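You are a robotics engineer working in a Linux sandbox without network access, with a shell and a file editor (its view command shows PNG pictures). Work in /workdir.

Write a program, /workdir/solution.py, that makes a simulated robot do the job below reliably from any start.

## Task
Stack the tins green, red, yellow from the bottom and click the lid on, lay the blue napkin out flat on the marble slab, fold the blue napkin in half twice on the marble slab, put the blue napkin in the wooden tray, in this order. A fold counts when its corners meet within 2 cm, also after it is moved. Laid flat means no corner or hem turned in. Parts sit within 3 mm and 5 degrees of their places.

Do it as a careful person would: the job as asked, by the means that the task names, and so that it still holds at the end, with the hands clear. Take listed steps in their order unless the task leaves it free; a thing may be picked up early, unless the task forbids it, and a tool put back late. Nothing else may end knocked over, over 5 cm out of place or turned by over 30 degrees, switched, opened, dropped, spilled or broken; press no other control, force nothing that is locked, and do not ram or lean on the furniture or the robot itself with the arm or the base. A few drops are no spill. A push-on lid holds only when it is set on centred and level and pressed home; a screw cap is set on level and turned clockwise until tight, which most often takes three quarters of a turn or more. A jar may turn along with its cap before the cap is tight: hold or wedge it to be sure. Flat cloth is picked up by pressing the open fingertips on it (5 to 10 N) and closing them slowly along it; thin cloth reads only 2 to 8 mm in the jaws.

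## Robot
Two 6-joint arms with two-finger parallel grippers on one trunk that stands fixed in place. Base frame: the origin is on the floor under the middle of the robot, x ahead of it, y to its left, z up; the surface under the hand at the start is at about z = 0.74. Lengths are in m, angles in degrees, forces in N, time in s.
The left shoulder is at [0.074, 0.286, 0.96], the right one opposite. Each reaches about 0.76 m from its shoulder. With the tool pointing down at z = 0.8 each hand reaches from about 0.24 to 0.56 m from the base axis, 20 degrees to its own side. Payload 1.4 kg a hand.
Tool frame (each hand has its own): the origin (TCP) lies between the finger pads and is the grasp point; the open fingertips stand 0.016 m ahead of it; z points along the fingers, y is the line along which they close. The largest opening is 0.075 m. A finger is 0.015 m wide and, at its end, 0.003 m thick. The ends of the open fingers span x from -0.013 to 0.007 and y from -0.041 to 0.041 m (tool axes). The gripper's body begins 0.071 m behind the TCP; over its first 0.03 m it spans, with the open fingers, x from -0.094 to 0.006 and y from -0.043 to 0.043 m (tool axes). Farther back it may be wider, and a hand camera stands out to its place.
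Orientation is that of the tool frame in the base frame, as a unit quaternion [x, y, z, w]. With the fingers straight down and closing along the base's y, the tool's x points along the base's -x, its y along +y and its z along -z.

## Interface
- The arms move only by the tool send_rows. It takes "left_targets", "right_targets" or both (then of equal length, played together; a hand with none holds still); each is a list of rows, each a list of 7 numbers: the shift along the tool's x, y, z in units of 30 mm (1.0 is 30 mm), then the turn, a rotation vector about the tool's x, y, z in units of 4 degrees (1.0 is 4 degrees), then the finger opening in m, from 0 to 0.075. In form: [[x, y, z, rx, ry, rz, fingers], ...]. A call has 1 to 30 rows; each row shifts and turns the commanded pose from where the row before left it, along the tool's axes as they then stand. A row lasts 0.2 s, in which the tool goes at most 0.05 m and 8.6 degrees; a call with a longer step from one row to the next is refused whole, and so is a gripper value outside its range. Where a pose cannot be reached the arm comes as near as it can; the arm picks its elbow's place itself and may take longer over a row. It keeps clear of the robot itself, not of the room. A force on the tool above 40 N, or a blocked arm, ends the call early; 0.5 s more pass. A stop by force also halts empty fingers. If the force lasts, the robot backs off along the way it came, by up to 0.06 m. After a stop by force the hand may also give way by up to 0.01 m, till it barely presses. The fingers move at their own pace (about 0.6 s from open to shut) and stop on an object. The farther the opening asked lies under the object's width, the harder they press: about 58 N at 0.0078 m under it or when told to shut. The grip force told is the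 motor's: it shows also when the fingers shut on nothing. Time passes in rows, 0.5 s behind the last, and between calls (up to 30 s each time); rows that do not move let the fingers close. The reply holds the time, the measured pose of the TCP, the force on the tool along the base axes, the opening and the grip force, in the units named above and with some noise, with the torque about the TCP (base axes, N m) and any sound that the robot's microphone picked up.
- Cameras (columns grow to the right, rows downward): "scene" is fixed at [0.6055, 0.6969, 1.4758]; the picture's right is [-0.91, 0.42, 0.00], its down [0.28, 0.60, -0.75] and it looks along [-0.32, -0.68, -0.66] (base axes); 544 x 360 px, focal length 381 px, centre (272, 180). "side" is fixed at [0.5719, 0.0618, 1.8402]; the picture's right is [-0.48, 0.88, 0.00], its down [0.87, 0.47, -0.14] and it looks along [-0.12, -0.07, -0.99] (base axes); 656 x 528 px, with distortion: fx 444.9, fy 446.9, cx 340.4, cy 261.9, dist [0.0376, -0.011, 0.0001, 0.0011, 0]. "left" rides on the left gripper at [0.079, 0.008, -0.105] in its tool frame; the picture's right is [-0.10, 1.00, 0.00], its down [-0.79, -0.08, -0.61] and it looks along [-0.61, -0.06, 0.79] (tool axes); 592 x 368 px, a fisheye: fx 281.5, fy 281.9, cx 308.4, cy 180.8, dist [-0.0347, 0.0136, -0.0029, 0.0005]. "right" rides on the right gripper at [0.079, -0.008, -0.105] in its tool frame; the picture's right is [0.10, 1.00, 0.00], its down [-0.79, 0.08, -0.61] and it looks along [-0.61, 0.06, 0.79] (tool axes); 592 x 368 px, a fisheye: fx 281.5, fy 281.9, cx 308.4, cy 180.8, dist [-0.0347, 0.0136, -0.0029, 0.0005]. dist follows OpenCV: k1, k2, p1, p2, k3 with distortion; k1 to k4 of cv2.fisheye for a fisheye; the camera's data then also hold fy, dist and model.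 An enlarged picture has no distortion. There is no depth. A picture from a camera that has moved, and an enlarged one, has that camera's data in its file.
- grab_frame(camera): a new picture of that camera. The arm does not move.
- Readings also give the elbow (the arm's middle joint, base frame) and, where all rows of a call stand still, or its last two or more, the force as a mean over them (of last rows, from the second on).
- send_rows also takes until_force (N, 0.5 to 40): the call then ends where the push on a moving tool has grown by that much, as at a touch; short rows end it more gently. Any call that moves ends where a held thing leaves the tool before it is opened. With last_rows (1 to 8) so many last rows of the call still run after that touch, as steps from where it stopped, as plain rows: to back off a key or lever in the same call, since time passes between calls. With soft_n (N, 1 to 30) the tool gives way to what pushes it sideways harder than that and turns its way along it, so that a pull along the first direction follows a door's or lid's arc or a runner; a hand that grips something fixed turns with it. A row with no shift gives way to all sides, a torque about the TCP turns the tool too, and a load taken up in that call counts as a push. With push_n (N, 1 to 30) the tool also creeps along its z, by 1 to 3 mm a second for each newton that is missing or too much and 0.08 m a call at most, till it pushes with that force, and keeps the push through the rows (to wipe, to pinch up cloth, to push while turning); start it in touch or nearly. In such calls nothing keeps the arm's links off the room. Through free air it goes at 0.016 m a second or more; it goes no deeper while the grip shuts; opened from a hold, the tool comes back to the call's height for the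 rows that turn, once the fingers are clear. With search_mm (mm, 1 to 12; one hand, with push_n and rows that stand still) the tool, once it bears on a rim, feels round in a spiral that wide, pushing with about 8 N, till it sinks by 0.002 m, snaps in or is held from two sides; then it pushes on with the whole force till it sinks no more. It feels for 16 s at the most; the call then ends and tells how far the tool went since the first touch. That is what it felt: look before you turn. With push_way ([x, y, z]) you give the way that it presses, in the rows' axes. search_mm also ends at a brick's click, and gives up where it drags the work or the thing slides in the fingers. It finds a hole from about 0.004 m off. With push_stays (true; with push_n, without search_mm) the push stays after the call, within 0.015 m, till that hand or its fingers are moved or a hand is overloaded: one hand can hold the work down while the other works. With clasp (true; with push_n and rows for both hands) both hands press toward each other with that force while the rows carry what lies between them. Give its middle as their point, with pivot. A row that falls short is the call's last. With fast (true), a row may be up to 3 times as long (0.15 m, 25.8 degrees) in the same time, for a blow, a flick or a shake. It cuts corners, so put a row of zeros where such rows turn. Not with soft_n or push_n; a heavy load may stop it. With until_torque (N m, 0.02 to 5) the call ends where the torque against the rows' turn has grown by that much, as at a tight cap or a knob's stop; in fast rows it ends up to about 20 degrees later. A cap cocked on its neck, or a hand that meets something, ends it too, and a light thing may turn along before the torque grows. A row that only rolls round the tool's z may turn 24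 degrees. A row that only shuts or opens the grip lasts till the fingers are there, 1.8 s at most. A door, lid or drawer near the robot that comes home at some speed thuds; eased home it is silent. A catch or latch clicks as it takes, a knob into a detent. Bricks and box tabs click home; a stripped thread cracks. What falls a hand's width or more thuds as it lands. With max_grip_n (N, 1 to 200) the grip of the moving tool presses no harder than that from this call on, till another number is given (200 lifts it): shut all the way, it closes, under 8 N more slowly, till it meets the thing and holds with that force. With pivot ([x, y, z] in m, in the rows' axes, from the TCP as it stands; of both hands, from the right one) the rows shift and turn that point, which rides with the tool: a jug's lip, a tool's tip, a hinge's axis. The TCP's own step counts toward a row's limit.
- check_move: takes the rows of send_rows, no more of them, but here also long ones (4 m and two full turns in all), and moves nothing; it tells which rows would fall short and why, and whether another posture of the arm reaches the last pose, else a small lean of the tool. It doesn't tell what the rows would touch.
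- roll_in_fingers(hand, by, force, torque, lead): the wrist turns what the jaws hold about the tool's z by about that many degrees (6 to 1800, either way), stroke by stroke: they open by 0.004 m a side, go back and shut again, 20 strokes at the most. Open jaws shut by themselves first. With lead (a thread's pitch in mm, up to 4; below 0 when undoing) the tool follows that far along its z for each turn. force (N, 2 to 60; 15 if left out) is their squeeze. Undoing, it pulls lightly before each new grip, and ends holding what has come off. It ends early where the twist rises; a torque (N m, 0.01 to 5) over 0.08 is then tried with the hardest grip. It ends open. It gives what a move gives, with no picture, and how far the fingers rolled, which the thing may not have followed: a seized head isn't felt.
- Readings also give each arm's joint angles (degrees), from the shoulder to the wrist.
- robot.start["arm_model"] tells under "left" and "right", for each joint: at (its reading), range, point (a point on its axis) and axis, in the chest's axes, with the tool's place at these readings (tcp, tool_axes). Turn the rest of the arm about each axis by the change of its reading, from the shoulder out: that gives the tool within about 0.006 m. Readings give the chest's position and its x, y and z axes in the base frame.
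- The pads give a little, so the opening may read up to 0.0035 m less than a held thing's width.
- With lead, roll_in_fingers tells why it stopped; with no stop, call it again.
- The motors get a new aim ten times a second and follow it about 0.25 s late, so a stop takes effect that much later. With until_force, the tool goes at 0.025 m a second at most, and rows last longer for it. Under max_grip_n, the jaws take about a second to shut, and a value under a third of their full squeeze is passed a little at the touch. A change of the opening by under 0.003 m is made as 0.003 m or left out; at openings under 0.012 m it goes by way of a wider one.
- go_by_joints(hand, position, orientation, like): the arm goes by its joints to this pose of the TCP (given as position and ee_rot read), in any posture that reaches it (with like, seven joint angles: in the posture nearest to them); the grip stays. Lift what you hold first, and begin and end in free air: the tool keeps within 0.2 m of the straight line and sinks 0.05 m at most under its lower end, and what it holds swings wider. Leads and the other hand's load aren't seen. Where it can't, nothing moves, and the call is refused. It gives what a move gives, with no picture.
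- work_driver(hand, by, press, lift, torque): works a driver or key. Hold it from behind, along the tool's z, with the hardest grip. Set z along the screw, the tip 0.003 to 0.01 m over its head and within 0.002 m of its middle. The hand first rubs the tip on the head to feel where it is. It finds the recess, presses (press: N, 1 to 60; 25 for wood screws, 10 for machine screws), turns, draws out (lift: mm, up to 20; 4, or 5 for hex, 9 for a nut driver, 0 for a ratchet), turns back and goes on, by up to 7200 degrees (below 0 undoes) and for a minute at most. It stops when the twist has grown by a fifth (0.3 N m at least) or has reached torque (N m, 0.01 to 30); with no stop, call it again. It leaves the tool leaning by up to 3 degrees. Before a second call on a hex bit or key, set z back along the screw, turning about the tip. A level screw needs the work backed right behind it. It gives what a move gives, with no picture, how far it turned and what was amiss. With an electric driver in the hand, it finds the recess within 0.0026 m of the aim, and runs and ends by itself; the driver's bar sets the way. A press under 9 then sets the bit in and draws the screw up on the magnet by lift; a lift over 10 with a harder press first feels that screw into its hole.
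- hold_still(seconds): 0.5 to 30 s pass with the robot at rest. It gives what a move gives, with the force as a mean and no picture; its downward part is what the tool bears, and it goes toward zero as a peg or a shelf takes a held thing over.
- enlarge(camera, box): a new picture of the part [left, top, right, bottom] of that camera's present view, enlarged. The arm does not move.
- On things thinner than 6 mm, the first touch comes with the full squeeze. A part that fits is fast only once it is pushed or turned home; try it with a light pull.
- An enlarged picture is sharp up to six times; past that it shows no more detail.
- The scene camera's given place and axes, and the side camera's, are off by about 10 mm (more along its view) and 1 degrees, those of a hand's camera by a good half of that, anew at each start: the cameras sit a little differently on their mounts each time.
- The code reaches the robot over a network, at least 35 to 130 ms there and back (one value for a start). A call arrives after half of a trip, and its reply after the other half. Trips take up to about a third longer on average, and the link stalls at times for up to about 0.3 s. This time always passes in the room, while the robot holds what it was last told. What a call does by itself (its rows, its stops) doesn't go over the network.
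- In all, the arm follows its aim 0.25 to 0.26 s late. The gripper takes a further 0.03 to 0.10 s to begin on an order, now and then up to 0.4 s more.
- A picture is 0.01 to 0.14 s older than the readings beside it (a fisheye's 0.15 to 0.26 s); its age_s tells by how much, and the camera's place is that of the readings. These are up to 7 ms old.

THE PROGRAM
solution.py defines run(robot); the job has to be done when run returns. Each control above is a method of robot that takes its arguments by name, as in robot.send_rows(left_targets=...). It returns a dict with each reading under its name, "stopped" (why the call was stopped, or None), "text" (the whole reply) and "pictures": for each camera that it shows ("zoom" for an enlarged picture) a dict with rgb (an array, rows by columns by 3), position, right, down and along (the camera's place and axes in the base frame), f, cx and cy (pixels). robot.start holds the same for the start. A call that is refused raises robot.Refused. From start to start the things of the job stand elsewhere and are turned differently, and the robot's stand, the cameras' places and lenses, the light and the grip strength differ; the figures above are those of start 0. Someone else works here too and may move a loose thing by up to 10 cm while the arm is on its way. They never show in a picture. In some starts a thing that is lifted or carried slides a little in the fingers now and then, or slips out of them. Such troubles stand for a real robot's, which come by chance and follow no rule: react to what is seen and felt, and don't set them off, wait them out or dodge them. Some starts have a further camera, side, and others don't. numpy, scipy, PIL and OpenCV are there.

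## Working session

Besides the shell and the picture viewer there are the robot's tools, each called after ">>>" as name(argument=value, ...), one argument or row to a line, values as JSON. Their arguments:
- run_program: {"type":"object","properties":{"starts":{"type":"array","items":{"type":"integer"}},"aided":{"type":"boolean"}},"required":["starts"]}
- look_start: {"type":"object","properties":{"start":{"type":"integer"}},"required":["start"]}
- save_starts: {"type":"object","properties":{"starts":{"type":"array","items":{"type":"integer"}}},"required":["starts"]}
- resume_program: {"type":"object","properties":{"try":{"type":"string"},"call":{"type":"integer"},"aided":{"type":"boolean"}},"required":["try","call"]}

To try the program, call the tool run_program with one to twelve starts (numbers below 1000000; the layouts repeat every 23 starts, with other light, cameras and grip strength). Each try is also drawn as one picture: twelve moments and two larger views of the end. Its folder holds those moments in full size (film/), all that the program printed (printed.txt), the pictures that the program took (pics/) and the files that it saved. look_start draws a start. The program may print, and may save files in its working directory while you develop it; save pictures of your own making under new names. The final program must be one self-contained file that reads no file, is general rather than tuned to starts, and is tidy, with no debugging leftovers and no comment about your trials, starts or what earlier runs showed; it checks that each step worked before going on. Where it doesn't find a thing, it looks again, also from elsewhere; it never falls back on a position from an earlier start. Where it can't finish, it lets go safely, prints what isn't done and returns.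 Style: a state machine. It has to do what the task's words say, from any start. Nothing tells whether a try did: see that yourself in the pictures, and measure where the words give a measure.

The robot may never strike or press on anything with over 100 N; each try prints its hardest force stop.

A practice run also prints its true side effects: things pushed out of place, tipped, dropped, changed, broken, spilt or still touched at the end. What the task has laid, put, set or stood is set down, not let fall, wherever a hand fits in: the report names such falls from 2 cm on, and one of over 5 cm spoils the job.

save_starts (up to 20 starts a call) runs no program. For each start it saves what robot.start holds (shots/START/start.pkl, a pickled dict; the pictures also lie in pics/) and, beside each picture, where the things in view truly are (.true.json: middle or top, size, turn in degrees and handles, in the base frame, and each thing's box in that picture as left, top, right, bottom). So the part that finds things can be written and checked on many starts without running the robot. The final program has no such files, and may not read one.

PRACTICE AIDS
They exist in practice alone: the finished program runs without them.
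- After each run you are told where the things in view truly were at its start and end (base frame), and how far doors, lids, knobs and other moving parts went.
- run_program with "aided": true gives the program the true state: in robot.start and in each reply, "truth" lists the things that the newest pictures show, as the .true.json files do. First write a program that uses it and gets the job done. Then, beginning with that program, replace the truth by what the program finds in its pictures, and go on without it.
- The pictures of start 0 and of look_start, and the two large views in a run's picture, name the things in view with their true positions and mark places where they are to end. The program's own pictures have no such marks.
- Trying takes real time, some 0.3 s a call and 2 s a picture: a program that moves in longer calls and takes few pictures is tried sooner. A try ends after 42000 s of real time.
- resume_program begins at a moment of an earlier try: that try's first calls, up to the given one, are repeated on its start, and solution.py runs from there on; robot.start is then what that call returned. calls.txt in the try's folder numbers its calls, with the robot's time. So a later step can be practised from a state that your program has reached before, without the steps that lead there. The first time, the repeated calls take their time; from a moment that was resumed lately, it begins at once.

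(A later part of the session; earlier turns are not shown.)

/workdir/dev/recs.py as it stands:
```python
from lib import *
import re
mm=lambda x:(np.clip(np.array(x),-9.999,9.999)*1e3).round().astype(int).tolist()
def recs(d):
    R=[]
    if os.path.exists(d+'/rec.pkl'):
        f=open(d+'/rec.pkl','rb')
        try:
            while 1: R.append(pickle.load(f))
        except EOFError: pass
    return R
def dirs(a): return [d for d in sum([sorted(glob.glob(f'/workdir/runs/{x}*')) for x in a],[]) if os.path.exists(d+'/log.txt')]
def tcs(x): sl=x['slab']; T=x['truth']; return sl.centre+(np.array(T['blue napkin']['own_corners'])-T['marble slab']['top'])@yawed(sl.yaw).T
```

>>> run_program(
  starts=[162,163,164,167,174,175,177,179,181,189,192,194],
  aided=true,
)

```text
start 162: the program ran to its end; ended at 1597 s after 1001 calls; force stops 0; side effects: none; picture: runs/236_start162/film.png
truly, at the start (base frame, m): green tiffin tin middle [0.3, 0.24, 0.763], turned -172.0 degrees; red tiffin tin middle [0.258, -0.249, 0.763], turned -91.0 degrees; yellow tiffin tin middle [0.304, 0.374, 0.763], turned -49.0 degrees; tiffin lid middle [0.275, -0.375, 0.754], turned -51.0 degrees; blue napkin middle [0.548, -0.281, 0.763], its own corners [[0.548, -0.266, 0.741], [0.613, -0.341, 0.743], [0.574, -0.261, 0.79], [0.461, -0.209, 0.741]], 17% lying open; marble slab top [0.41, -0.01, 0.75], turned -90.0 degrees; lunch tray top [0.501, 0.319, 0.745], turned -91.0 degrees; wooden tray middle [0.501, 0.319, 0.751], turned -91.0 degrees
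truly, at the end (base frame, m): green tiffin tin middle [0.3, 0.241, 0.763], turned -171.0 degrees; red tiffin tin middle [0.3, 0.242, 0.803], turned -94.0 degrees; yellow tiffin tin middle [0.3, 0.242, 0.843], turned -50.0 degrees; tiffin lid middle [0.3, 0.242, 0.874], turned 78.0 degrees; blue napkin middle [0.58, -0.07, 0.758], its own corners [[0.527, -0.27, 0.748], [0.532, 0.024, 0.757], [0.574, 0.104, 0.753], [0.539, -0.036, 0.774]], 29% lying open; marble slab top [0.41, -0.01, 0.75], turned -90.0 degrees; lunch tray top [0.501, 0.319, 0.745], turned -91.0 degrees; wooden tray middle [0.501, 0.319, 0.751], turned -91.0 degrees

start 163: the program ran to its end; ended at 1734 s after 1135 calls; force stops 0; side effects: none; picture: runs/236_start163/film.png
truly, at the start (base frame, m): green tiffin tin middle [0.255, 0.22, 0.763], turned -70.0 degrees; red tiffin tin middle [0.269, -0.24, 0.763], turned -93.0 degrees; yellow tiffin tin middle [0.295, 0.35, 0.763], turned 24.0 degrees; tiffin lid middle [0.378, -0.393, 0.754], turned 108.0 degrees; blue napkin middle [0.535, -0.304, 0.763], its own corners [[0.539, -0.291, 0.741], [0.62, -0.354, 0.741], [0.563, -0.262, 0.741], [0.436, -0.247, 0.742]], 16% lying open; marble slab top [0.41, -0.01, 0.75], turned -90.0 degrees; lunch tray top [0.484, 0.3, 0.745], turned -90.0 degrees; wooden tray middle [0.484, 0.3, 0.751], turned -90.0 degrees
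truly, at the end (base frame, m): green tiffin tin middle [0.254, 0.219, 0.763], turned -64.0 degrees; red tiffin tin middle [0.254, 0.22, 0.803], turned -94.0 degrees; yellow tiffin tin middle [0.255, 0.221, 0.843], turned 35.0 degrees; tiffin lid middle [0.255, 0.221, 0.874], turned 180.0 degrees; blue napkin middle [0.486, 0.315, 0.749], its own corners [[0.412, 0.232, 0.749], [0.421, 0.246, 0.757], [0.418, 0.24, 0.746], [0.412, 0.242, 0.748]], 25% lying open; marble slab top [0.41, -0.01, 0.75], turned -90.0 degrees; lunch tray top [0.485, 0.306, 0.745], turned -90.0 degrees; wooden tray middle [0.485, 0.306, 0.751], turned -90.0 degrees

start 164: the program ran to its end; ended at 1694 s after 1221 calls; force stops 1, the hardest at 40 N; side effects: lunch napkin is still touched; picture: runs/236_start164/film.png
truly, at the start (base frame, m): green tiffin tin middle [0.268, 0.246, 0.763], turned 179.0 degrees; red tiffin tin middle [0.286, -0.251, 0.763], turned -85.0 degrees; yellow tiffin tin middle [0.269, 0.382, 0.763], turned 123.0 degrees; tiffin lid middle [0.315, -0.394, 0.754], turned 178.0 degrees; blue napkin middle [0.485, -0.387, 0.766], its own corners [[0.471, -0.356, 0.741], [0.58, -0.354, 0.741], [0.487, -0.323, 0.741], [0.365, -0.42, 0.741]], 17% lying open; marble slab top [0.41, -0.01, 0.75], turned -90.0 degrees; lunch tray top [0.461, 0.31, 0.745], turned -87.0 degrees; wooden tray middle [0.461, 0.31, 0.751], turned -87.0 degrees
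truly, at the end (base frame, m): green tiffin tin middle [0.273, 0.243, 0.763], turned -174.0 degrees; red tiffin tin middle [0.273, 0.244, 0.803], turned -61.0 degrees; yellow tiffin tin middle [0.274, 0.244, 0.843], turned 119.0 degrees; tiffin lid middle [0.274, 0.244, 0.874], turned -101.0 degrees; blue napkin middle [0.322, -0.21, 0.754], its own corners [[0.268, -0.021, 0.777], [0.392, -0.194, 0.751], [0.336, -0.405, 0.768], [0.342, -0.225, 0.741]], 46% lying open; marble slab top [0.41, -0.01, 0.75], turned -90.0 degrees; lunch tray top [0.461, 0.31, 0.745], turned -87.0 degrees

start 167: the program ran to its end; ended at 1757 s after 1126 calls; force stops 0; side effects: lunch napkin is still touched; picture: runs/236_start167/film.png
truly, at the start (base frame, m): green tiffin tin middle [0.306, 0.26, 0.763], turned 5.0 degrees; red tiffin tin middle [0.285, -0.259, 0.763], turned -81.0 degrees; yellow tiffin tin middle [0.278, 0.395, 0.763], turned 101.0 degrees; tiffin lid middle [0.262, -0.387, 0.754], turned 50.0 degrees; blue napkin middle [0.471, -0.344, 0.765], its own corners [[0.482, -0.309, 0.741], [0.552, -0.374, 0.743], [0.506, -0.305, 0.762], [0.385, -0.307, 0.741]], 16% lying open; marble slab top [0.41, -0.01, 0.75], turned -90.0 degrees; lunch tray top [0.496, 0.316, 0.745], turned -91.0 degrees; wooden tray middle [0.496, 0.316, 0.751], turned -91.0 degrees
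truly, at the end (base frame, m): green tiffin tin middle [0.307, 0.26, 0.763], turned 5.0 degrees; red tiffin tin middle [0.307, 0.26, 0.803], turned -92.0 degrees; yellow tiffin tin middle [0.308, 0.261, 0.843], turned 104.0 degrees; tiffin lid middle [0.308, 0.261, 0.874], turned -166.0 degrees; blue napkin middle [0.375, -0.232, 0.757], its own corners [[0.289, -0.151, 0.752], [0.445, -0.066, 0.751], [0.259, -0.252, 0.742], [0.328, -0.377, 0.771]], 42% lying open; marble slab top [0.41, -0.01, 0.75], turned -90.0 degrees; lunch tray top [0.496, 0.316, 0.745], turned -91.0 degrees

start 174: the program ran to its end; ended at 1737 s after 1171 calls; force stops 0; side effects: none; picture: runs/236_start174/film.png
truly, at the start (base frame, m): green tiffin tin middle [0.344, 0.324, 0.763], turned 1.0 degrees; red tiffin tin middle [0.42, -0.194, 0.763], turned -97.0 degrees; yellow tiffin tin middle [0.334, 0.442, 0.763], turned 91.0 degrees; tiffin lid middle [0.413, -0.317, 0.754], turned -72.0 degrees; blue napkin middle [0.613, -0.252, 0.764], its own corners [[0.629, -0.228, 0.741], [0.708, -0.301, 0.741], [0.673, -0.215, 0.741], [0.505, -0.163, 0.741]], 18% lying open; marble slab top [0.46, 0.04, 0.75], turned -90.0 degrees; lunch tray top [0.536, 0.367, 0.745], turned -86.0 degrees; wooden tray middle [0.536, 0.367, 0.751], turned -86.0 degrees
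truly, at the end (base frame, m): green tiffin tin middle [0.344, 0.324, 0.763], turned 1.0 degrees; red tiffin tin middle [0.345, 0.325, 0.803], turned 12.0 degrees; yellow tiffin tin middle [0.345, 0.326, 0.843], turned 88.0 degrees; tiffin lid middle [0.345, 0.326, 0.874], turned 72.0 degrees; blue napkin middle [0.533, 0.388, 0.749], its own corners [[0.456, 0.32, 0.746], [0.457, 0.324, 0.752], [0.455, 0.313, 0.746], [0.453, 0.322, 0.746]], 25% lying open; marble slab top [0.46, 0.04, 0.75], turned -90.0 degrees; lunch tray top [0.536, 0.373, 0.745], turned -88.0 degrees; wooden tray middle [0.536, 0.373, 0.751], turned -88.0 degrees

start 175: the program ran to its end; ended at 1653 s after 1068 calls; force stops 0; side effects: none; picture: runs/236_start175/film.png
truly, at the start (base frame, m): green tiffin tin middle [0.334, 0.195, 0.763], turned -95.0 degrees; red tiffin tin middle [0.347, -0.297, 0.763], turned -3.0 degrees; yellow tiffin tin middle [0.298, 0.321, 0.763], turned -137.0 degrees; tiffin lid middle [0.38, -0.432, 0.754], turned -9.0 degrees; blue napkin middle [0.575, -0.38, 0.762], its own corners [[0.572, -0.357, 0.741], [0.667, -0.416, 0.741], [0.627, -0.326, 0.741], [0.46, -0.315, 0.743]], 19% lying open; marble slab top [0.46, -0.06, 0.75], turned -90.0 degrees; lunch tray top [0.625, 0.254, 0.745], turned -88.0 degrees
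truly, at the end (base frame, m): green tiffin tin middle [0.334, 0.196, 0.763], turned -95.0 degrees; red tiffin tin middle [0.335, 0.196, 0.803], turned 42.0 degrees; yellow tiffin tin middle [0.335, 0.196, 0.843], turned -134.0 degrees; tiffin lid middle [0.335, 0.196, 0.874], turned 63.0 degrees; blue napkin middle [0.558, -0.138, 0.752], its own corners [[0.473, 0.047, 0.751], [0.529, -0.024, 0.756], [0.564, -0.315, 0.746], [0.434, -0.227, 0.751]], 64% lying open; marble slab top [0.46, -0.06, 0.75], turned -90.0 degrees; lunch tray top [0.625, 0.254, 0.745], turned -88.0 degrees

start 177: the program ran to its end; ended at 1564 s after 1061 calls; force stops 1, the hardest at 41 N; side effects: lunch napkin is still touched; picture: runs/236_start177/film.png
truly, at the start (base frame, m): green tiffin tin middle [0.371, 0.25, 0.763], turned -7.0 degrees; red tiffin tin middle [0.416, -0.266, 0.763], turned -91.0 degrees; yellow tiffin tin middle [0.41, 0.374, 0.763], turned -74.0 degrees; tiffin lid middle [0.402, -0.387, 0.754], turned -3.0 degrees; blue napkin middle [0.614, -0.363, 0.764], its own corners [[0.617, -0.33, 0.741], [0.698, -0.381, 0.742], [0.666, -0.309, 0.741], [0.546, -0.318, 0.741]], 14% lying open; marble slab top [0.51, -0.01, 0.75], turned -90.0 degrees; lunch tray top [0.588, 0.312, 0.745], turned -90.0 degrees; wooden tray middle [0.588, 0.312, 0.751], turned -90.0 degrees
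truly, at the end (base frame, m): green tiffin tin middle [0.37, 0.249, 0.763], turned -7.0 degrees; red tiffin tin middle [0.371, 0.249, 0.803], turned 48.0 degrees; yellow tiffin tin middle [0.372, 0.249, 0.843], turned -78.0 degrees; tiffin lid middle [0.372, 0.249, 0.874], turned 71.0 degrees; blue napkin middle [0.646, -0.167, 0.753], its own corners [[0.632, 0.051, 0.759], [0.684, -0.165, 0.751], [0.64, -0.313, 0.746], [0.664, -0.196, 0.75]], 34% lying open; marble slab top [0.51, -0.01, 0.75], turned -90.0 degrees; lunch tray top [0.588, 0.312, 0.745], turned -90.0 degrees

start 179: the program ran to its end; ended at 1926 s after 1245 calls; force stops 0; side effects: none; picture: runs/236_start179/film.png
truly, at the start (base frame, m): green tiffin tin middle [0.232, 0.295, 0.763], turned -96.0 degrees; red tiffin tin middle [0.221, -0.193, 0.763], turned -179.0 degrees; yellow tiffin tin middle [0.234, 0.445, 0.763], turned -97.0 degrees; tiffin lid middle [0.317, -0.34, 0.754], turned 124.0 degrees; blue napkin middle [0.504, -0.268, 0.762], its own corners [[0.514, -0.252, 0.741], [0.584, -0.334, 0.741], [0.559, -0.218, 0.741], [0.412, -0.189, 0.759]], 18% lying open; marble slab top [0.36, 0.04, 0.75], turned -90.0 degrees; lunch tray top [0.44, 0.366, 0.745], turned -91.0 degrees; wooden tray middle [0.44, 0.366, 0.751], turned -91.0 degrees
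truly, at the end (base frame, m): green tiffin tin middle [0.233, 0.295, 0.763], turned -95.0 degrees; red tiffin tin middle [0.233, 0.295, 0.803], turned -161.0 degrees; yellow tiffin tin middle [0.233, 0.296, 0.843], turned -104.0 degrees; tiffin lid middle [0.233, 0.296, 0.874], turned -131.0 degrees; blue napkin middle [0.394, 0.005, 0.754], its own corners [[0.471, -0.066, 0.752], [0.469, -0.07, 0.755], [0.459, -0.064, 0.764], [0.47, -0.061, 0.751]], 26% lying open; marble slab top [0.36, 0.04, 0.75], turned -90.0 degrees; lunch tray top [0.44, 0.366, 0.745], turned -91.0 degrees; wooden tray middle [0.44, 0.366, 0.751], turned -91.0 degrees

start 181: the program ran to its end; ended at 1694 s after 1163 calls; force stops 1, the hardest at 123 N; side effects: none; picture: runs/236_start181/film.png
truly, at the start (base frame, m): green tiffin tin middle [0.391, 0.264, 0.763], turned -160.0 degrees; red tiffin tin middle [0.431, -0.243, 0.763], turned 177.0 degrees; yellow tiffin tin middle [0.388, 0.417, 0.763], turned 16.0 degrees; tiffin lid middle [0.453, -0.358, 0.754], turned 98.0 degrees; blue napkin middle [0.627, -0.312, 0.761], its own corners [[0.616, -0.297, 0.741], [0.724, -0.296, 0.741], [0.639, -0.253, 0.741], [0.496, -0.283, 0.744]], 19% lying open; marble slab top [0.51, -0.01, 0.75], turned -90.0 degrees; lunch tray top [0.577, 0.303, 0.745], turned -88.0 degrees; wooden tray middle [0.577, 0.303, 0.751], turned -88.0 degrees
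truly, at the end (base frame, m): green tiffin tin middle [0.386, 0.265, 0.763], turned -150.0 degrees; red tiffin tin middle [0.387, 0.266, 0.803], turned -42.0 degrees; yellow tiffin tin middle [0.387, 0.266, 0.843], turned 15.0 degrees; tiffin lid middle [0.387, 0.266, 0.874], turned -140.0 degrees; blue napkin middle [0.433, -0.007, 0.757], its own corners [[0.509, 0.138, 0.759], [0.467, 0.106, 0.751], [0.496, -0.17, 0.753], [0.484, -0.093, 0.778]], 46% lying open; marble slab top [0.51, -0.01, 0.75], turned -90.0 degrees; lunch tray top [0.577, 0.303, 0.745], turned -88.0 degrees

start 189: the program ran to its end; ended at 1688 s after 1070 calls; force stops 0; side effects: none; picture: runs/236_start189/film.png
truly, at the start (base frame, m): green tiffin tin middle [0.27, 0.437, 0.763], turned 123.0 degrees; red tiffin tin middle [0.344, -0.074, 0.763], turned -98.0 degrees; yellow tiffin tin middle [0.278, 0.566, 0.763], turned -89.0 degrees; tiffin lid middle [0.375, -0.193, 0.754], turned -13.0 degrees; blue napkin middle [0.513, -0.114, 0.762], its own corners [[0.524, -0.086, 0.741], [0.611, -0.138, 0.744], [0.543, -0.067, 0.755], [0.422, -0.077, 0.741]], 18% lying open; marble slab top [0.41, 0.19, 0.75], turned -90.0 degrees; lunch tray top [0.51, 0.513, 0.745], turned -84.0 degrees; wooden tray middle [0.51, 0.513, 0.751], turned -84.0 degrees
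truly, at the end (base frame, m): green tiffin tin middle [0.271, 0.438, 0.763], turned 124.0 degrees; red tiffin tin middle [0.271, 0.439, 0.803], turned -11.0 degrees; yellow tiffin tin middle [0.271, 0.439, 0.843], turned -88.0 degrees; tiffin lid middle [0.271, 0.439, 0.874], turned 127.0 degrees; blue napkin middle [0.417, 0.178, 0.752], its own corners [[0.245, 0.312, 0.755], [0.55, 0.347, 0.76], [0.589, 0.049, 0.751], [0.286, 0.005, 0.754]], 95% lying open; marble slab top [0.41, 0.19, 0.75], turned -90.0 degrees; lunch tray top [0.51, 0.513, 0.745], turned -84.0 degrees

start 192: the program ran to its end; ended at 1827 s after 1188 calls; force stops 0; side effects: none; picture: runs/236_start192/film.png
truly, at the start (base frame, m): green tiffin tin middle [0.241, 0.425, 0.763], turned 129.0 degrees; red tiffin tin middle [0.276, -0.042, 0.763], turned -95.0 degrees; yellow tiffin tin middle [0.304, 0.574, 0.763], turned -34.0 degrees; tiffin lid middle [0.317, -0.199, 0.754], turned -62.0 degrees; blue napkin middle [0.479, -0.089, 0.761], its own corners [[0.47, -0.072, 0.741], [0.555, -0.134, 0.742], [0.531, -0.054, 0.741], [0.413, -0.05, 0.741]], 16% lying open; marble slab top [0.41, 0.19, 0.75], turned -90.0 degrees; lunch tray top [0.543, 0.513, 0.745], turned -95.0 degrees; wooden tray middle [0.543, 0.513, 0.751], turned -95.0 degrees
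truly, at the end (base frame, m): green tiffin tin middle [0.242, 0.425, 0.763], turned 129.0 degrees; red tiffin tin middle [0.241, 0.425, 0.803], turned -26.0 degrees; yellow tiffin tin middle [0.24, 0.425, 0.843], turned -26.0 degrees; tiffin lid middle [0.24, 0.425, 0.874], turned 72.0 degrees; blue napkin middle [0.393, 0.169, 0.754], its own corners [[0.462, -0.001, 0.751], [0.47, 0.035, 0.757], [0.432, 0.342, 0.761], [0.481, 0.31, 0.761]], 52% lying open; marble slab top [0.41, 0.19, 0.75], turned -90.0 degrees; lunch tray top [0.543, 0.513, 0.745], turned -95.0 degrees; wooden tray middle [0.543, 0.513, 0.751], turned -95.0 degrees

start 194: the program ran to its end; ended at 1793 s after 1131 calls; force stops 0; side effects: lunch napkin is still touched; picture: runs/236_start194/film.png
truly, at the start (base frame, m): green tiffin tin middle [0.289, 0.556, 0.763], turned -116.0 degrees; red tiffin tin middle [0.35, 0.052, 0.763], turned 179.0 degrees; yellow tiffin tin middle [0.296, 0.68, 0.763], turned 89.0 degrees; tiffin lid middle [0.334, -0.09, 0.754], turned 110.0 degrees; blue napkin middle [0.542, 0.022, 0.764], its own corners [[0.541, 0.05, 0.741], [0.631, -0.001, 0.741], [0.584, 0.057, 0.775], [0.444, 0.034, 0.74]], 18% lying open; marble slab top [0.41, 0.29, 0.75], turned -90.0 degrees; lunch tray top [0.497, 0.612, 0.745], turned -94.0 degrees; wooden tray middle [0.497, 0.612, 0.751], turned -94.0 degrees
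truly, at the end (base frame, m): green tiffin tin middle [0.29, 0.558, 0.763], turned -115.0 degrees; red tiffin tin middle [0.29, 0.558, 0.803], turned -110.0 degrees; yellow tiffin tin middle [0.29, 0.557, 0.843], turned 86.0 degrees; tiffin lid middle [0.29, 0.557, 0.874], turned -175.0 degrees; blue napkin middle [0.345, -0.248, 0.754], its own corners [[0.341, -0.331, 0.74], [0.321, -0.224, 0.741], [0.347, -0.147, 0.741], [0.284, -0.217, 0.741]], 20% lying open; marble slab top [0.41, 0.29, 0.75], turned -90.0 degrees; lunch tray top [0.497, 0.612, 0.745], turned -94.0 degrees
```

```bash
cd /workdir; for s in 181 177 164; do echo == $s; grep -n -iE "REPLY.*force" -B5 -A3 runs/236_start$s/log.txt | cut -c1-330 | head -14; done
```

```text
== 181
19-[180 213s 201r]   grip red [ -5.5  42.2 -16. ] tilt [ 0.3 -2. ] open 0.0036
20-[184 221s 211r]   grip red [ -4.3  40.8 -18.8] tilt [1.5 1.2] open 0.0036
21-[190 225s 218r]   grip red [ -4.4  40.9 -18.6] tilt [-0.5 -0.3] open 0.0036
22-[190 225s 218r]   aimed (array([ 5.,  6., 53.]), 2) [ 1.   2.4 62.3]
23-[195 229s 225r]   grip red [ -4.6  41.1 -18.5] tilt [-0.4 -1.2] open 0.0036
24:[209 241s 242r]   REPLY send_rows stopped in row 1 (left hand): the force on the tool passed its limit at 123 N (the readings are from after the stop); the commanded pose is now the measured one ['stopped in row 1 (left hand): the force on the tool passed its limit at 123 N (the readings are from after the stop); the commande
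25-[210 242s 243r] SETBACK move_part Setback('stopped in row 1 (left hand): the force on the tool passed its limit at 123 N (the readings are from after the stop); the commanded pose is now the measured one') ['move_part', 'move_next', 'let_go', 'set_jaws', 'send']
26-[210 242s 243r] STATE -> find_parts cpu 15 {'grab': 3, 'go_b': 29, 'send': 123, 'hold': 33, 'enla': 33}
27-[220 255s 256r] STATE -> move_part cpu 18 {'grab': 3, 'go_b': 32, 'send': 128, 'hold': 35, 'enla': 34}
== 177
210-[1032 1512s 4477r]   shut [2.1]
211-[1035 1519s 4509r]   drawn [('right', 41.8, [-12, 13, 67], 'yaw -63 z [ 0.19 -0.44 -0.88]')]
212-[1045 1530s 4557r]   shut [2.7]
213-[1048 1537s 4593r]   drawn [('right', 42.4, [-12, 10, 68], 'yaw -63 z [ 0.21 -0.45 -0.87]')]
214-[1058 1560s 4713r]   shut [3.4]
215:[1060 1563s 4734r]   REPLY send_rows stopped in row 1 (right hand): the force on the tool passed its limit at 41 N (the readings are from after the stop); the commanded pose is now the measured one ['stopped in row 1 (right hand): the force on the tool passed its limit at 41 N (the readings are from after the stop); the comm
216-[1061 1564s 4739r]   drawn [('right', 12.6, [5, 4, 5], 'yaw 11 z [ 0.3   0.07 -0.95]')]
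217-[1061 1564s 4739r] SETBACK draw_out Setback('stopped in row 1 (right hand): the force on the tool passed its limit at 41 N (the readings are from after the stop); the commanded pose is now the measured one') ['draw_out', 'draw_out', 'take_corner', 'take_top_layer', '_gn', 'gather', 'brush', 'send']
218-[1061 1564s 4739r] STATE -> find_napkin cpu 69 {'grab': 3, 'go_b': 206, 'send': 4110, 'hold': 223, 'enla': 125}
== 164
18-[172 199s 199r]   grip red [ -9.4  44.2 -14. ] tilt [-2.1 -7.9] open 0.004
19-[175 206s 208r]   grip red [ -8.3  43.1 -15.8] tilt [1.1 0.5] open 0.004
20-[179 209s 212r]   grip red [ -5.6  40.5 -19.1] tilt [1.3 0.1] open 0.004
21-[179 209s 212r]   aimed (array([-3., -1., 63.]), 1) [-3.4 -3.  65.1]
22-[184 213s 218r]   grip red [ -5.2  39.9 -20. ] tilt [0.4 0.1] open 0.004
23:[195 222s 230r]   REPLY send_rows stopped in row 1 (left hand): the force on the tool passed its limit at 40 N (the readings are from after the stop); the commanded pose is now the measured one ['stopped in row 1 (left hand): the force on the tool passed its limit at 40 N (the readings are from after the stop); the commanded 
24-[196 223s 230r] SETBACK move_part Setback('stopped in row 1 (left hand): the force on the tool passed its limit at 40 N (the readings are from after the stop); the commanded pose is now the measured one') ['move_part', 'move_next', 'let_go', 'set_jaws', 'send']
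25-[196 223s 230r] STATE -> find_parts cpu 12 {'grab': 3, 'go_b': 22, 'send': 121, 'hold': 30, 'enla': 36}
26-[206 234s 242r] STATE -> move_part cpu 15 {'grab': 3, 'go_b': 25, 'send': 124, 'hold': 31, 'enla': 38}
```

```bash
cd /workdir; grep -E "RESULT (fold_once|fold_twice|put_away)|NOTE (uncovered|extents)|SPREAD (fold_twice|put_away)|Traceback" runs/236*/log.txt | sed -E 's/runs\/236_start//; s/\/log.txt:\[([0-9]+) [^]]*\]/@\1/; s/, /,/g; s/ +/ /g; s/NOTE |RESULT //' | sed -E 's/(SPREAD [a-z_]+ [^ ]+) .*/\1/' | cut -c1-150; grep -hE "SETBACK" runs/236*/log.txt | sed -E 's/^\[[^]]*\] *//' | cut -c1-130 | sort | uniq -c | sort -rn | head -20
```

```text
162@824 fold_once 15
163@967 fold_once 9
163@1057 uncovered 32 U tip [-34,9,27] low [[31,-12,3],[32,-6,2]] top [[2,1,30],[6,-12,42]]
163@1066 uncovered 18 U tip [-21,10,11] low [[17,-17,4],[19,-11,2]] top [[2,2,15],[8,-8,30]]
163@1084 extents [165,153]
163@1084 fold_twice 10
163@1089 SPREAD fold_twice [20,11,9,13,15,6]
163@1128 extents [163,158]
163@1128 put_away 8
163@1133 SPREAD put_away [18,10,10,13,13,7]
164@868 fold_once 5
164@980 uncovered 34 U tip [-33,9,27] low [[34,-5,6],[28,-9,14]] top [[4,-12,40],[3,-9,39]]
164@989 uncovered 33 U tip [-18,13,12] low [[32,-7,5],[22,-11,16]] top [[1,-8,29],[1,-6,28]]
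164@999 fold_twice 9999
164@1000 SPREAD fold_twice [10,56,47,62,54,13]
167@557 fold_once 9
167@631 uncovered 32 U tip [-35,11,26] low [[27,-5,11],[34,-5,16]] top [[2,4,27],[5,-9,39]]
167@640 uncovered 25 U tip [-20,14,11] low [[23,-8,9],[27,-8,14]] top [[2,5,12],[7,-6,26]]
167@654 extents [164,158]
167@654 fold_twice 35
167@655 SPREAD fold_twice [5,20,11,17,6,16]
167@1059 fold_once 15
174@763 fold_once 23
174@1015 fold_once 6
174@1099 uncovered 35 U tip [-35,14,26] low [[34,-6,1],[32,-11,1]] top [[4,-2,38],[7,-8,43]]
174@1108 uncovered 23 U tip [-16,16,14] low [[23,-6,1],[20,-11,3]] top [[4,1,27],[7,-4,33]]
174@1124 extents [159,160]
174@1124 fold_twice 9
174@1129 SPREAD fold_twice [9,5,6,10,8,8]
174@1164 extents [157,159]
174@1164 put_away 11
174@1169 SPREAD put_away [7,7,4,13,7,9]
175@656 fold_once 9
175@755 uncovered 35 U tip [-37,10,26] low [[35,-3,1],[36,-10,2]] top [[5,-7,37],[6,3,41]]
175@764 uncovered 41 U tip [-19,13,12] low [[40,-2,1],[42,-8,1]] top [[5,-3,26],[5,7,28]]
175@779 extents [164,159]
175@779 fold_twice 23
175@780 SPREAD fold_twice [6,11,5,7,5,7]
177@676 fold_once 5
177@753 uncovered 37 U tip [-36,14,26] low [[37,-12,1],[31,-16,1]] top [[4,-9,38],[5,-13,40]]
177@762 uncovered 27 U tip [-18,16,14] low [[26,-13,1],[22,-16,1]] top [[1,-4,29],[2,-7,32]]
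177@788 extents [160,158]
177@788 fold_twice 7
177@793 SPREAD fold_twice [5,7,6,8,4,9]
177@829 extents [156,155]
177@829 put_away 7
177@834 SPREAD put_away [6,7,4,9,3,9]
179@592 fold_once 5
179@693 uncovered 33 U tip [-34,11,26] low [[32,-12,1],[34,-9,1]] top [[3,-13,37],[4,-10,40]]
179@702 uncovered 30 U tip [-19,14,12] low [[29,-11,2],[31,-7,1]] top [[1,-8,28],[0,-5,29]]
179@722 extents [159,158]
179@722 fold_twice 16
179@723 SPREAD fold_twice [6,9,4,3,9,12]
179@1112 fold_once 5
179@1215 uncovered 35 U tip [-35,9,26] low [[35,-10,1],[35,-5,1]] top [[4,-13,40],[2,-5,37]]
179@1224 uncovered 25 U tip [-19,11,11] low [[27,-10,3],[26,-6,1]] top [[3,-10,28],[1,-3,23]]
179@1244 extents [162,152]
179@1244 fold_twice 22
179@1245 SPREAD fold_twice [5,17,5,15,10,17]
181@722 fold_once 3
181@816 uncovered 36 U tip [-36,10,26] low [[37,-12,1],[32,-7,11]] top [[3,-11,40],[2,-2,40]]
181@825 uncovered 25 U tip [-19,14,13] low [[26,-15,1],[21,-10,11]] top [[3,-6,30],[1,1,28]]
181@844 extents [159,158]
181@844 fold_twice 18
181@845 SPREAD fold_twice [9,10,14,4,10,11]
181@1136 fold_once 27
189@677 fold_once 12
189@751 uncovered 22 S tip [-34,5,27] low [[29,-6,2],[27,-7,11]] top [[0,-11,39],[1,-9,39]]
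189@760 uncovered 19 S tip [-29,7,14] low [[23,-8,1],[23,-8,3]] top [[2,-11,28],[2,-9,28]]
189@774 extents [164,163]
189@774 fold_twice 38
189@775 SPREAD fold_twice [15,10,1,17,14,11]
192@519 fold_once 11
192@597 uncovered 31 S tip [-35,8,26] low [[31,1,4],[31,-10,9]] top [[3,2,34],[5,-12,42]]
192@606 uncovered 13 S tip [-22,8,11] low [[19,0,2],[20,-12,1]] top [[3,4,19],[5,-11,27]]
192@620 extents [159,156]
192@620 fold_twice 14
192@626 SPREAD fold_twice [19,6,12,20,11,13]
192@659 extents [161,159]
192@659 put_away 9
192@664 SPREAD put_away [19,10,11,19,10,12]
192@870 fold_once 9
192@942 uncovered 32 S tip [-34,2,26] low [[22,-6,4],[28,-3,5]] top [[0,0,38],[0,-6,38]]
192@951 uncovered 11 S tip [-19,5,12] low [[5,-9,1],[12,-6,1]] top [[-2,2,25],[-2,-4,25]]
192@965 fold_twice 9999
192@966 SPREAD fold_twice [21,13,11,27,20,7]
192@1187 fold_once 23
194@516 fold_once 13
194@829 fold_once 11
194@1084 uncovered 32 S tip [-34,4,26] low [[21,-8,1],[32,-2,3]] top [[-119,144,8],[0,-8,38]]
194@1093 uncovered 30 S tip [-19,8,13] low [[20,-5,1],[31,1,0]] top [[-126,139,8],[-3,-6,26]]
194@1103 fold_twice 9999
194@1104 SPREAD fold_twice [31,26,13]
      6 SETBACK draw_out Setback('the cloth did not come up between the fingers') ['draw_out', 'draw_out', 'take_corner', 'take_hem', '_pn
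      4 SETBACK fold_twice Setback('the fingers did not catch both layers') ['fold_twice', 'fold_twice', 'scoop']
      2 SETBACK stretch Setback('the cloth did not come up between the fingers') ['stretch', 'stretch', 'take_hem', '_pn', 'pinch']
      2 SETBACK draw_out Setback('the top layer did not come up') ['draw_out', 'draw_out', 'take_corner', 'take_top_layer']
      1 SETBACK move_part Setback('the red part is not where it was') ['move_part', 'move_next', 'pick_up', 'refind']
      1 SETBACK move_part Setback('stopped in row 1 (left hand): the force on the tool passed its limit at 40 N (the readings are from aft
      1 SETBACK move_part Setback('stopped in row 1 (left hand): the force on the tool passed its limit at 123 N (the readings are from af
      1 SETBACK lay_flat Setback('the napkin slipped from the fingers') ['lay_flat', 'lay_flat', 'carry', 'check_hold']
      1 SETBACK fold_once Setback('the middle line did not come up in a clean ridge') ['fold_once', '_fold1', 'fold_once', 'take_middle_li
      1 SETBACK draw_out Setback('the napkin is not in sight') ['draw_out', 'draw_out', 'observe', '__init__']
      1 SETBACK draw_out Setback('stopped in row 1 (right hand): the force on the tool passed its limit at 41 N (the readings are from aft
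```

```bash
cd /workdir/dev; timeout 200 python mkpk.py 236 2>&1 | tail -3; python t_pk3.py fold_twice_236; grep -h swatch ../runs/236*/log.txt | grep -E "\]\], *$|\], \[.*\], \[.*\], \[" | sed -E 's/, /,/g' | cut -c1-140 | head -30
```

```text
[1084 1662s 3651r]   swatch 10 [5,-1] 0.88 gap 6 true [[15,11,12],[2,-3,4],[4,7,2],[10,5,1]]
[1128 1725s 3846r]   swatch 8 [1,1] 0.9 gap 7 true [[9,12,7],[-2,-2,-1],[-1,8,-2],[5,6,-4]]
[654 905s 2198r]   swatch 35 [28,7] 0.87 gap 5 true [[7,14,17],[9,-3,7],[7,1,6],[1,4,6]]
[1124 1665s 4263r]   swatch 9 [3,9] 0.95 gap 2 true [[5,8,8],[3,-1,3],[6,3,1],[1,6,1]]
[1164 1728s 4477r]   swatch 11 [1,9] 0.92 gap 2 true [[6,10,2],[5,6,-4],[5,-1,-4],[2,7,-4]]
[779 1097s 2186r]   swatch 23 [8,8] 0.78 gap 4 true [[12,6,6],[9,1,6],[10,2,1],[4,0,1]]
[788 1073s 2621r]   swatch 7 [2,5] 0.92 gap 3 true [[4,6,8],[3,0,3],[2,5,1],[6,1,1]]
[829 1139s 2838r]   swatch 7 [0,5] 0.92 gap 1 true [[-3,5,2],[-1,-3,-2],[-4,2,-4],[-2,-1,-4]]
[722 1031s 2288r]   swatch 16 [0,10] 0.86 gap 8 true [[3,9,7],[2,6,6],[2,1,2],[6,0,1]]
[1244 1926s 5089r]   swatch 22 [8,8] 0.8 gap 7 true [[11,11,14],[4,1,5],[8,-1,2],[13,0,1]]
[844 1094s 2390r]   swatch 18 [9,5] 0.83 gap 3 true [[3,0,11],[3,3,9],[13,1,7],[0,2,1]]
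[774 1203s 3584r]   swatch 38 [5,14] 0.63 gap 10 true [[3,20,8],[10,20,1],[7,5,1],[11,19,1]]
[620 894s 2047r]   swatch 9 [5,2] 0.9 gap 1 true [[14,10,11],[-2,7,2],[-1,1,2],[10,7,2]]
[659 957s 2268r]   swatch 9 [5,1] 0.9 gap 2 true [[14,8,5],[-3,7,-3],[8,7,-3],[0,-2,-4]]
```

View /workdir/view/v.png

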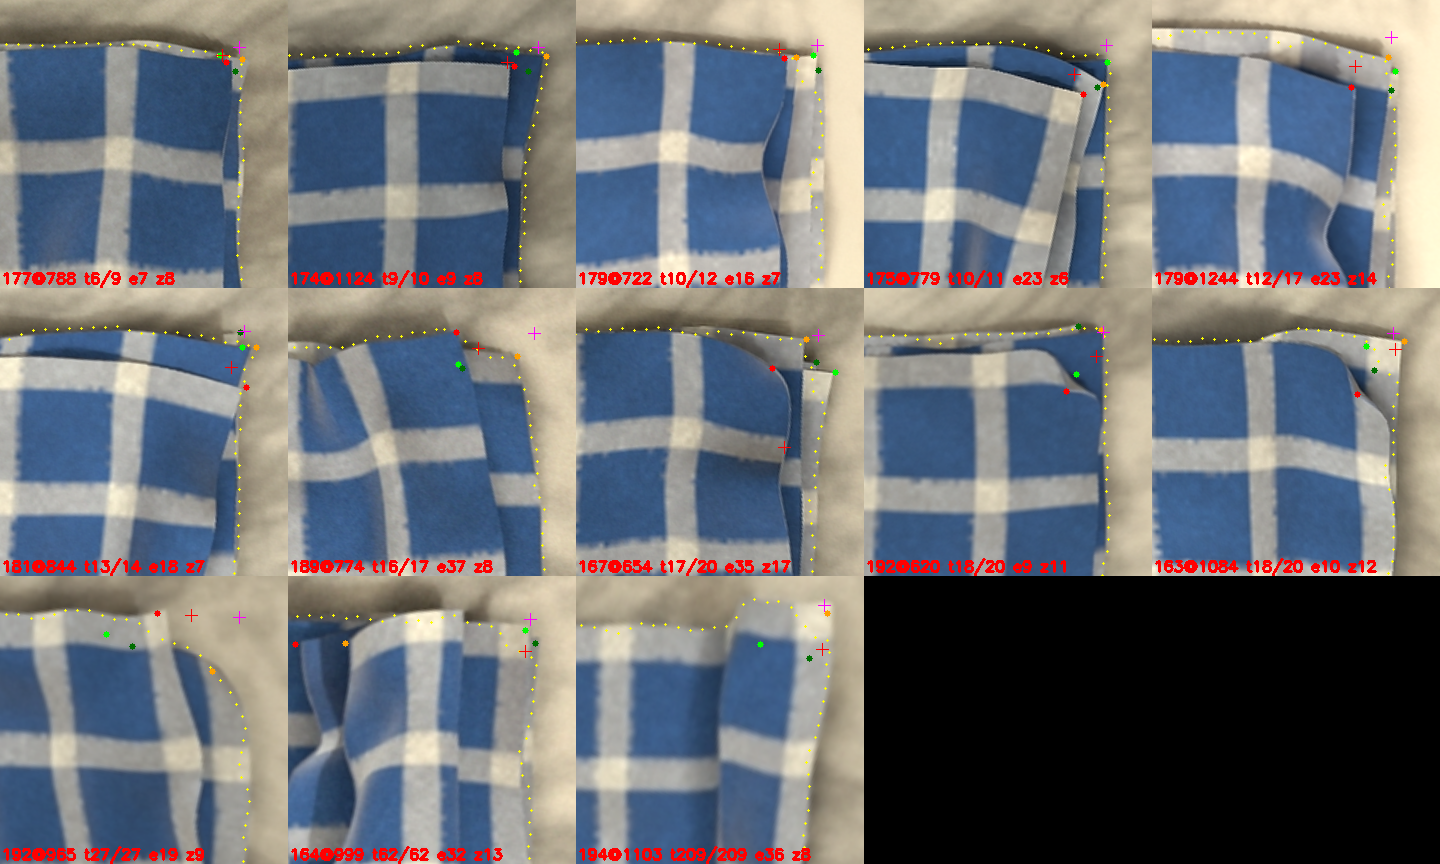

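```bash
cd /workdir; cat src/d_tiffin.py | sed -n '95,269p'; grep -n "def send" -A32 src/c_rig.py; grep -n "def set_jaws" -A14 src/c_rig.py; grep -n "def press" -A14 src/c_rig.py;  grep -n "def pushing" -A12 src/c_rig.py; grep -n "def settle" -A14 src/c_rig.py
```

```text
        return poses, costs + 0.3 * yaws ** 2

    def best_hold(self, arm, name, grip, place):
        poses, costs = self.holds(arm, name, grip, place)
        return poses[costs.argmin()], costs.min()

    def best_grip(self, arm, name, start, goal):
        """The part's pose in the hand that suits both ends of a way best, and its cost."""
        bites = [[0, 0, KNOB_HEIGHT - 0.012]] if name == "lid" else [[0, side * RIM_RADIUS, -0.014] for side in (-1, 1)]
        options = []
        for bite, tilt in itertools.product(bites, np.radians([-20, -10, 0, 10, 20, 30])):
            grip = shifted(inverse(hand_pose(bite, 0.0, tilt)), [-0.003, 0, 0])
            cost = sum(self.best_hold(arm, name, grip, place)[1] for place in (start, goal))
            options.append((grip, cost + 2 * (tilt - 0.17) ** 2))
        return min(options, key=lambda option: option[1])

    def plan(self, name):
        """The arm, grip and goal for a part's next trip: onto the stack, or to where the other arm can take over."""
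        rig, start, seat = self.rig, self.places[name], self.seat(name)
        builder = rig.nearer(seat)
        for arm in rig.arms:
            rig.rest(arm)
        grip, cost = self.best_grip(builder, name, start, seat)
        trips = [(cost - 1.5, builder, grip, seat)]
        if cost > 1.5:
            helper = rig.other(builder)
            spots = [self.resting(name, spot) for spot in Plan([0.35, 0, 0], 0.12, 0.02).points.reshape(-1, 3)]
            spots += list(Plan(self.resting(name, rig.slab.centre), 0.12, 0.04).points.reshape(-1, 3))
            spots = [spot for spot in spots if rig.slab.beyond(spot) < -0.06 and self.is_free(name, spot, 0.12)]
            for spot in sorted(spots, key=lambda spot: max(arm.distance(spot) for arm in rig.arms))[:12:4]:
                grip, cost = self.best_grip(helper, name, start, spot)
                trips.append((cost + self.best_grip(builder, name, spot, seat)[1], helper, grip, spot))
        cost, *trip = min(trips, key=lambda trip: trip[0])
        if np.isinf(cost):
            raise Setback(f"the {name} part is out of reach")
        return trip

    def is_free(self, name, spot, room):
        return all(norm(level(spot - place)) > room for other, place in self.places.items() if other != name)

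    # ------------------------------------------------------------ moving a part

    def pick_up(self, arm, name, grip):
        rig = self.rig
        hold = self.best_hold(arm, name, grip, self.places[name])[0]
        rig.travel(arm, shifted(hold, 0.06 * UP), 0.046 if name == "lid" else 0.03)
        upright = (hold @ grip)[:3, :3]
        for lift in (0.04, 0.025):
            rig.go(arm, shifted(hold, lift * (hold @ grip)[:3, 2]))
            rim = self.refind(arm, name)
            tilt = norm(rim[:2, 2])
            hold = pose(turn_onto(UP, rim[:3, 2]) @ upright if tilt > 0.07 else upright, rim[:3, 3]) @ inverse(grip)
        rig.go(arm, hold, 0.012)
        rig.settle({arm: hold}, 0.0012)
        rig.set_jaws({arm: 0.0})
        self.carrier, self.load, self.grip, self.origin = arm, name, grip, self.places[name]
        self.forget(name)
        rig.go(arm, shifted(hold, (0.018 + 0.07 * tilt) * UP), 0.008)
        self.check_grip()

    def check_grip(self):
        """Measures how the carried part sits in the hand; returns the view."""
        arm, name = self.carrier, self.load
        view = self.rig.look(arm, ring(self.held[:3, 3], 0.07))
        rim, found = fit_tilted(view, name, self.held, 0.012, (0.004, 0.12))
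        if found < 0.35 or gap(rim, self.held)[0] > 0.015:
            raise Setback(f"the {name} part does not sit in the hand")
        self.grip = inverse(arm.pose) @ rim
        return view

    @property
    def held(self):
        return self.carrier.pose @ self.grip

    def hand_for(self, place, yaw=None):
        """The hand pose that holds the carried part level at a place."""
        return pose(yawed(bearing(self.held[:3, 0]) if yaw is None else yaw), place) @ inverse(self.grip)

    def carry(self, goal):
        """Takes the part to just over a goal, low above whatever it passes."""
        rig, arm, name = self.rig, self.carrier, self.load
        ends = np.array([self.held[:3, 3], goal])
        way = arm.chain.foot + np.linspace(*arm.distance(ends), 25)[:, None] * heading(np.linspace(*arm.outward(ends), 25))
        floor = np.where(rig.slab.beyond(way) < 0.06, rig.slab.centre[2], rig.table)
        for top, radius in (post for other, post in rig.posts.items() if other != "mast"):
            floor = np.where(norm(level(way - top)) < radius + 0.06, np.maximum(floor, top[2]), floor)
        way[:, 2] = (floor - 1.5 * norm(level(way[:, None] - way))).max(1) + self.own_height(name) + 0.016
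        options = self.hand_for(way[:, None], bearing(self.held[:3, 0]) + np.radians(np.arange(-180, 180, 3)))
        route, cost = rig.cheapest_route(arm, options, 0.1 * rig.strain(arm, options, arm.opening), arm.pose)
        if np.isinf(cost):
            raise Setback(f"no free way for the {name} part")
        rig.follow({arm: route}, 0.025)

    def aim_at_stack(self):
        """Brings the carried part over the stack's top, both seen in the same pictures."""
        rig, arm, base = self.rig, self.carrier, self.stack[-1]
        for doubt in (0.015, 0.005):
            rig.settle({arm: self.hand_for(self.seat(self.load) + 0.022 * UP)}, 0.0015)
            rim, found = fit_part(self.check_grip(), base, pose(np.eye(3), self.places[base]), doubt, (0.001, 0.003))
            if found < 0.16:
                raise Setback("the stack is not where it was")
            self.record(base, rim[:3, 3])

    def lower(self, goal):
        """Lowers the carried part, level and in small checked steps, till it rests at the goal."""
        rig, arm, yaw = self.rig, self.carrier, bearing(self.held[:3, 0])
        rig.settle({arm: self.hand_for(goal + 0.011 * UP, yaw)}, 0.001, 3)
        self.check_grip()
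        for lift, tries in ((0.009, 5), (0.006, 3), (0.003, 2), (-0.002, 1)):
            rig.settle({arm: self.hand_for(goal + lift * UP, yaw)}, 0.0008, tries)

    def press_home(self):
        """Presses the part onto the stack: a tin lightly, the lid till it snaps in."""
        rig, arm = self.rig, self.carrier
        relaxed = arm.aim
        rig.press({arm: -4 * UP})
        for _ in range(10):
            if self.load == "lid" and not self.has_snapped() and norm(arm.force) < 33:
                rig.press({arm: -4 * UP})
        rig.swing({arm: relaxed}, 0.015)

    def has_snapped(self):
        return "snap" in self.rig.sounds or "click" in self.rig.sounds

    def let_go(self):
        rig, arm = self.rig, self.carrier
        self.carrier = None
        rig.set_jaws({arm: arm.opening + 0.024})
        rig.go(arm, shifted(arm.pose, 0.04 * UP), 0.012)

    def put_back(self):
        """Sets a part that is still in the hand down where it came from, or else where it is."""
        if self.carrier is None:
            return
        try:
            if self.carrier.opening > 0.0015:
                try:
                    if norm(level(self.held[:3, 3] - self.origin)) > 0.02:
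                        self.carry(self.origin)
                except Setback:
                    self.origin = self.resting(self.load, self.held[:3, 3])
                self.rig.go(self.carrier, self.hand_for(self.origin), 0.008)
        finally:
            self.record(self.load, self.held[:3, 3])
            self.let_go()

    def move_next(self):
        """Takes the next part one trip further, and counts it to the stack if it is then seated there."""
        name = self.next
        arm, grip, goal = self.plan(name)
        onto_stack = np.allclose(goal, self.seat(name))
        if onto_stack and not self.is_on_stack(name):
            self.check_stack(arm)
        self.pick_up(arm, name, grip)
        self.carry(self.seat(name) if onto_stack else goal)
        if onto_stack:
            self.aim_at_stack()
            goal, self.rig.sounds = self.seat(name), ""
        self.lower(goal)
        if onto_stack:
            self.press_home()
        self.record(name, goal)
        if name == "lid" and onto_stack and self.has_snapped():
            self.stack.append(name)
        self.let_go()
        rim = self.refind(arm, name)
        if name != "lid" and onto_stack and norm(rim[:2, 2]) < 0.04 and rim[2, 3] < goal[2] + 0.004:
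            self.stack.append(name)

    def check_stack(self, arm):
        """Measures the stack's top from close by."""
        base = self.stack[-1]
        grip = inverse(hand_pose(0.04 * UP, 0.0, 0.2))
        self.rig.travel(arm, self.best_hold(arm, base, grip, self.places[base])[0])
        self.refind(arm, base)
193:    def send(self, tracks, jaws=None):
194-        """Plays one list of joint aims per arm, a row each; a step that is too long for a row is halved."""
195-        tracks = {arm: np.array([arm.aim, *track]) for arm, track in tracks.items()}
196-        rows = {arm: arm.rows(track, (jaws or {}).get(arm, arm.jaw)) for arm, track in tracks.items()}
197-        too_long = np.any([(norm(steps[:, :3]) > 1.63) | (norm(steps[:, 3:6]) > 2.1) for steps in rows.values()], axis=0)
198-        if too_long.any():
199-            long = np.flatnonzero(too_long)
200-            return self.send({arm: np.insert(track[1:], long, (track[long] + track[long + 1]) / 2, 0) for arm, track in tracks.items()},
201-                             {arm: np.repeat(steps[:, 6], 1 + too_long) for arm, steps in rows.items()})
202-        for first in range(0, len(too_long), 30):
203-            reply = self.robot.send_rows(**{arm.name + "_targets": rows[arm][first:first + 30].tolist() for arm in rows})
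204-            self.note(reply)
205-            for arm, track in tracks.items():
206-                arm.aim, arm.jaw = track[:first + 31][-1], rows[arm][:first + 30][-1, 6]
207-            if reply["stopped"] or "out of reach" in reply["text"]:
208-                for arm in tracks:
209-                    self.relax(arm)
210-            if reply["stopped"]:
211-                raise Setback(reply["stopped"])
212-
213-    def relax(self, arm):
214-        """Aims an arm at where it is, so that the aim from which rows count is known again."""
215-        arm.aim = arm.angles
216-        with contextlib.suppress(self.robot.Refused):
217-            self.note(self.robot.go_by_joints(hand=arm.name, **arm.posture))
218-
219-    def swing(self, goals, pace=0.045):
220-        """Moves arms straight in joint space."""
221-        count = 1
222-        while True:
223-            tracks = {arm: np.linspace(arm.aim, goal, count + 1) for arm, goal in goals.items()}
224-            steps = [gap(arm.chain.forward(track[:-1]), arm.chain.forward(track[1:])) for arm, track in tracks.items()]
225-            excess = max(max(way.max() / pace, angle.max() / 8) for way, angle in steps)
285:    def set_jaws(self, openings):
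286-        self.send({arm: [arm.aim] for arm in openings}, openings)
287-
288-    def rest_pose(self, arm):
289-        side = np.sign(arm.chain.foot[1])
290-        return hand_pose(at_height(arm.chain.foot + 0.27 * heading(0.7 * side), 1.03), 0.7 * side, 0.4)
291-
292-    def rest(self, arm):
293-        if gap(arm.pose, self.rest_pose(arm))[0] > 0.03:
294-            self.travel(arm, self.rest_pose(arm))
295-
296-    # ------------------------------------------------------------ looking
297-
298-    def sight(self, arm, poses, points):
299-        """Which points the camera would see, past its open fingers and the other arm, from hand poses."""
277:    def press(self, forces, rows=2, air=0.0):
278-        """Goes through a gap of air, then shifts the aims so that the soft joints add these forces at the fingertips."""
279-        tracks = {}
280-        for arm, force in forces.items():
281-            touch = arm.shifted_aims(air * unit(force))
282-            tracks[arm] = np.linspace(touch, touch + arm.chain.torques(arm.angles, arm.tip, force) / JOINT_STIFFNESS, rows + 1)
283-        self.send(tracks)
284-
285-    def set_jaws(self, openings):
286-        self.send({arm: [arm.aim] for arm in openings}, openings)
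287-
288-    def rest_pose(self, arm):
289-        side = np.sign(arm.chain.foot[1])
290-        return hand_pose(at_height(arm.chain.foot + 0.27 * heading(0.7 * side), 1.03), 0.7 * side, 0.4)
291-
89:    def pushing(self, targets, force):
90-        """The aims with which the soft joints exert a force at the fingertips in these poses."""
91-        angles = self.solve(targets)[0]
92-        return angles + self.chain.torques(angles, targets[..., :3, 3], force) / JOINT_STIFFNESS
93-
94-    def rows(self, track, openings):
95-        """The rows for send_rows that lead through a list of joint aims."""
96-        poses = self.chain.forward(track) @ pose(np.eye(3), -TIP_AHEAD * UP)
97-        steps = inverse(poses[:-1]) @ poses[1:]
98-        return np.c_[steps[:, :3, 3] / 0.03, np.degrees(rotvec_of(steps[:, :3, :3])) / 4, np.broadcast_to(openings, len(steps))]
99-
100-    def outward(self, point):
101-        return bearing(point - self.chain.foot)
265:    def settle(self, targets, within=0.001, tries=8):
266-        """Nudges the aims until the joints' friction and sag no longer keep the hands off their poses."""
267-        for _ in range(tries):
268-            aims = {}
269-            for arm, target in targets.items():
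270-                way, angle = gap(arm.pose, target)
271-                if way > within or angle > 1.0:
272-                    aims[arm] = arm.aim + np.clip(arm.solve(target)[0] - arm.angles, -0.03, 0.03)
273-            if not aims:
274-                break
275-            self.swing(aims)
276-
277-    def press(self, forces, rows=2, air=0.0):
278-        """Goes through a gap of air, then shifts the aims so that the soft joints add these forces at the fingertips."""
279-        tracks = {}
```

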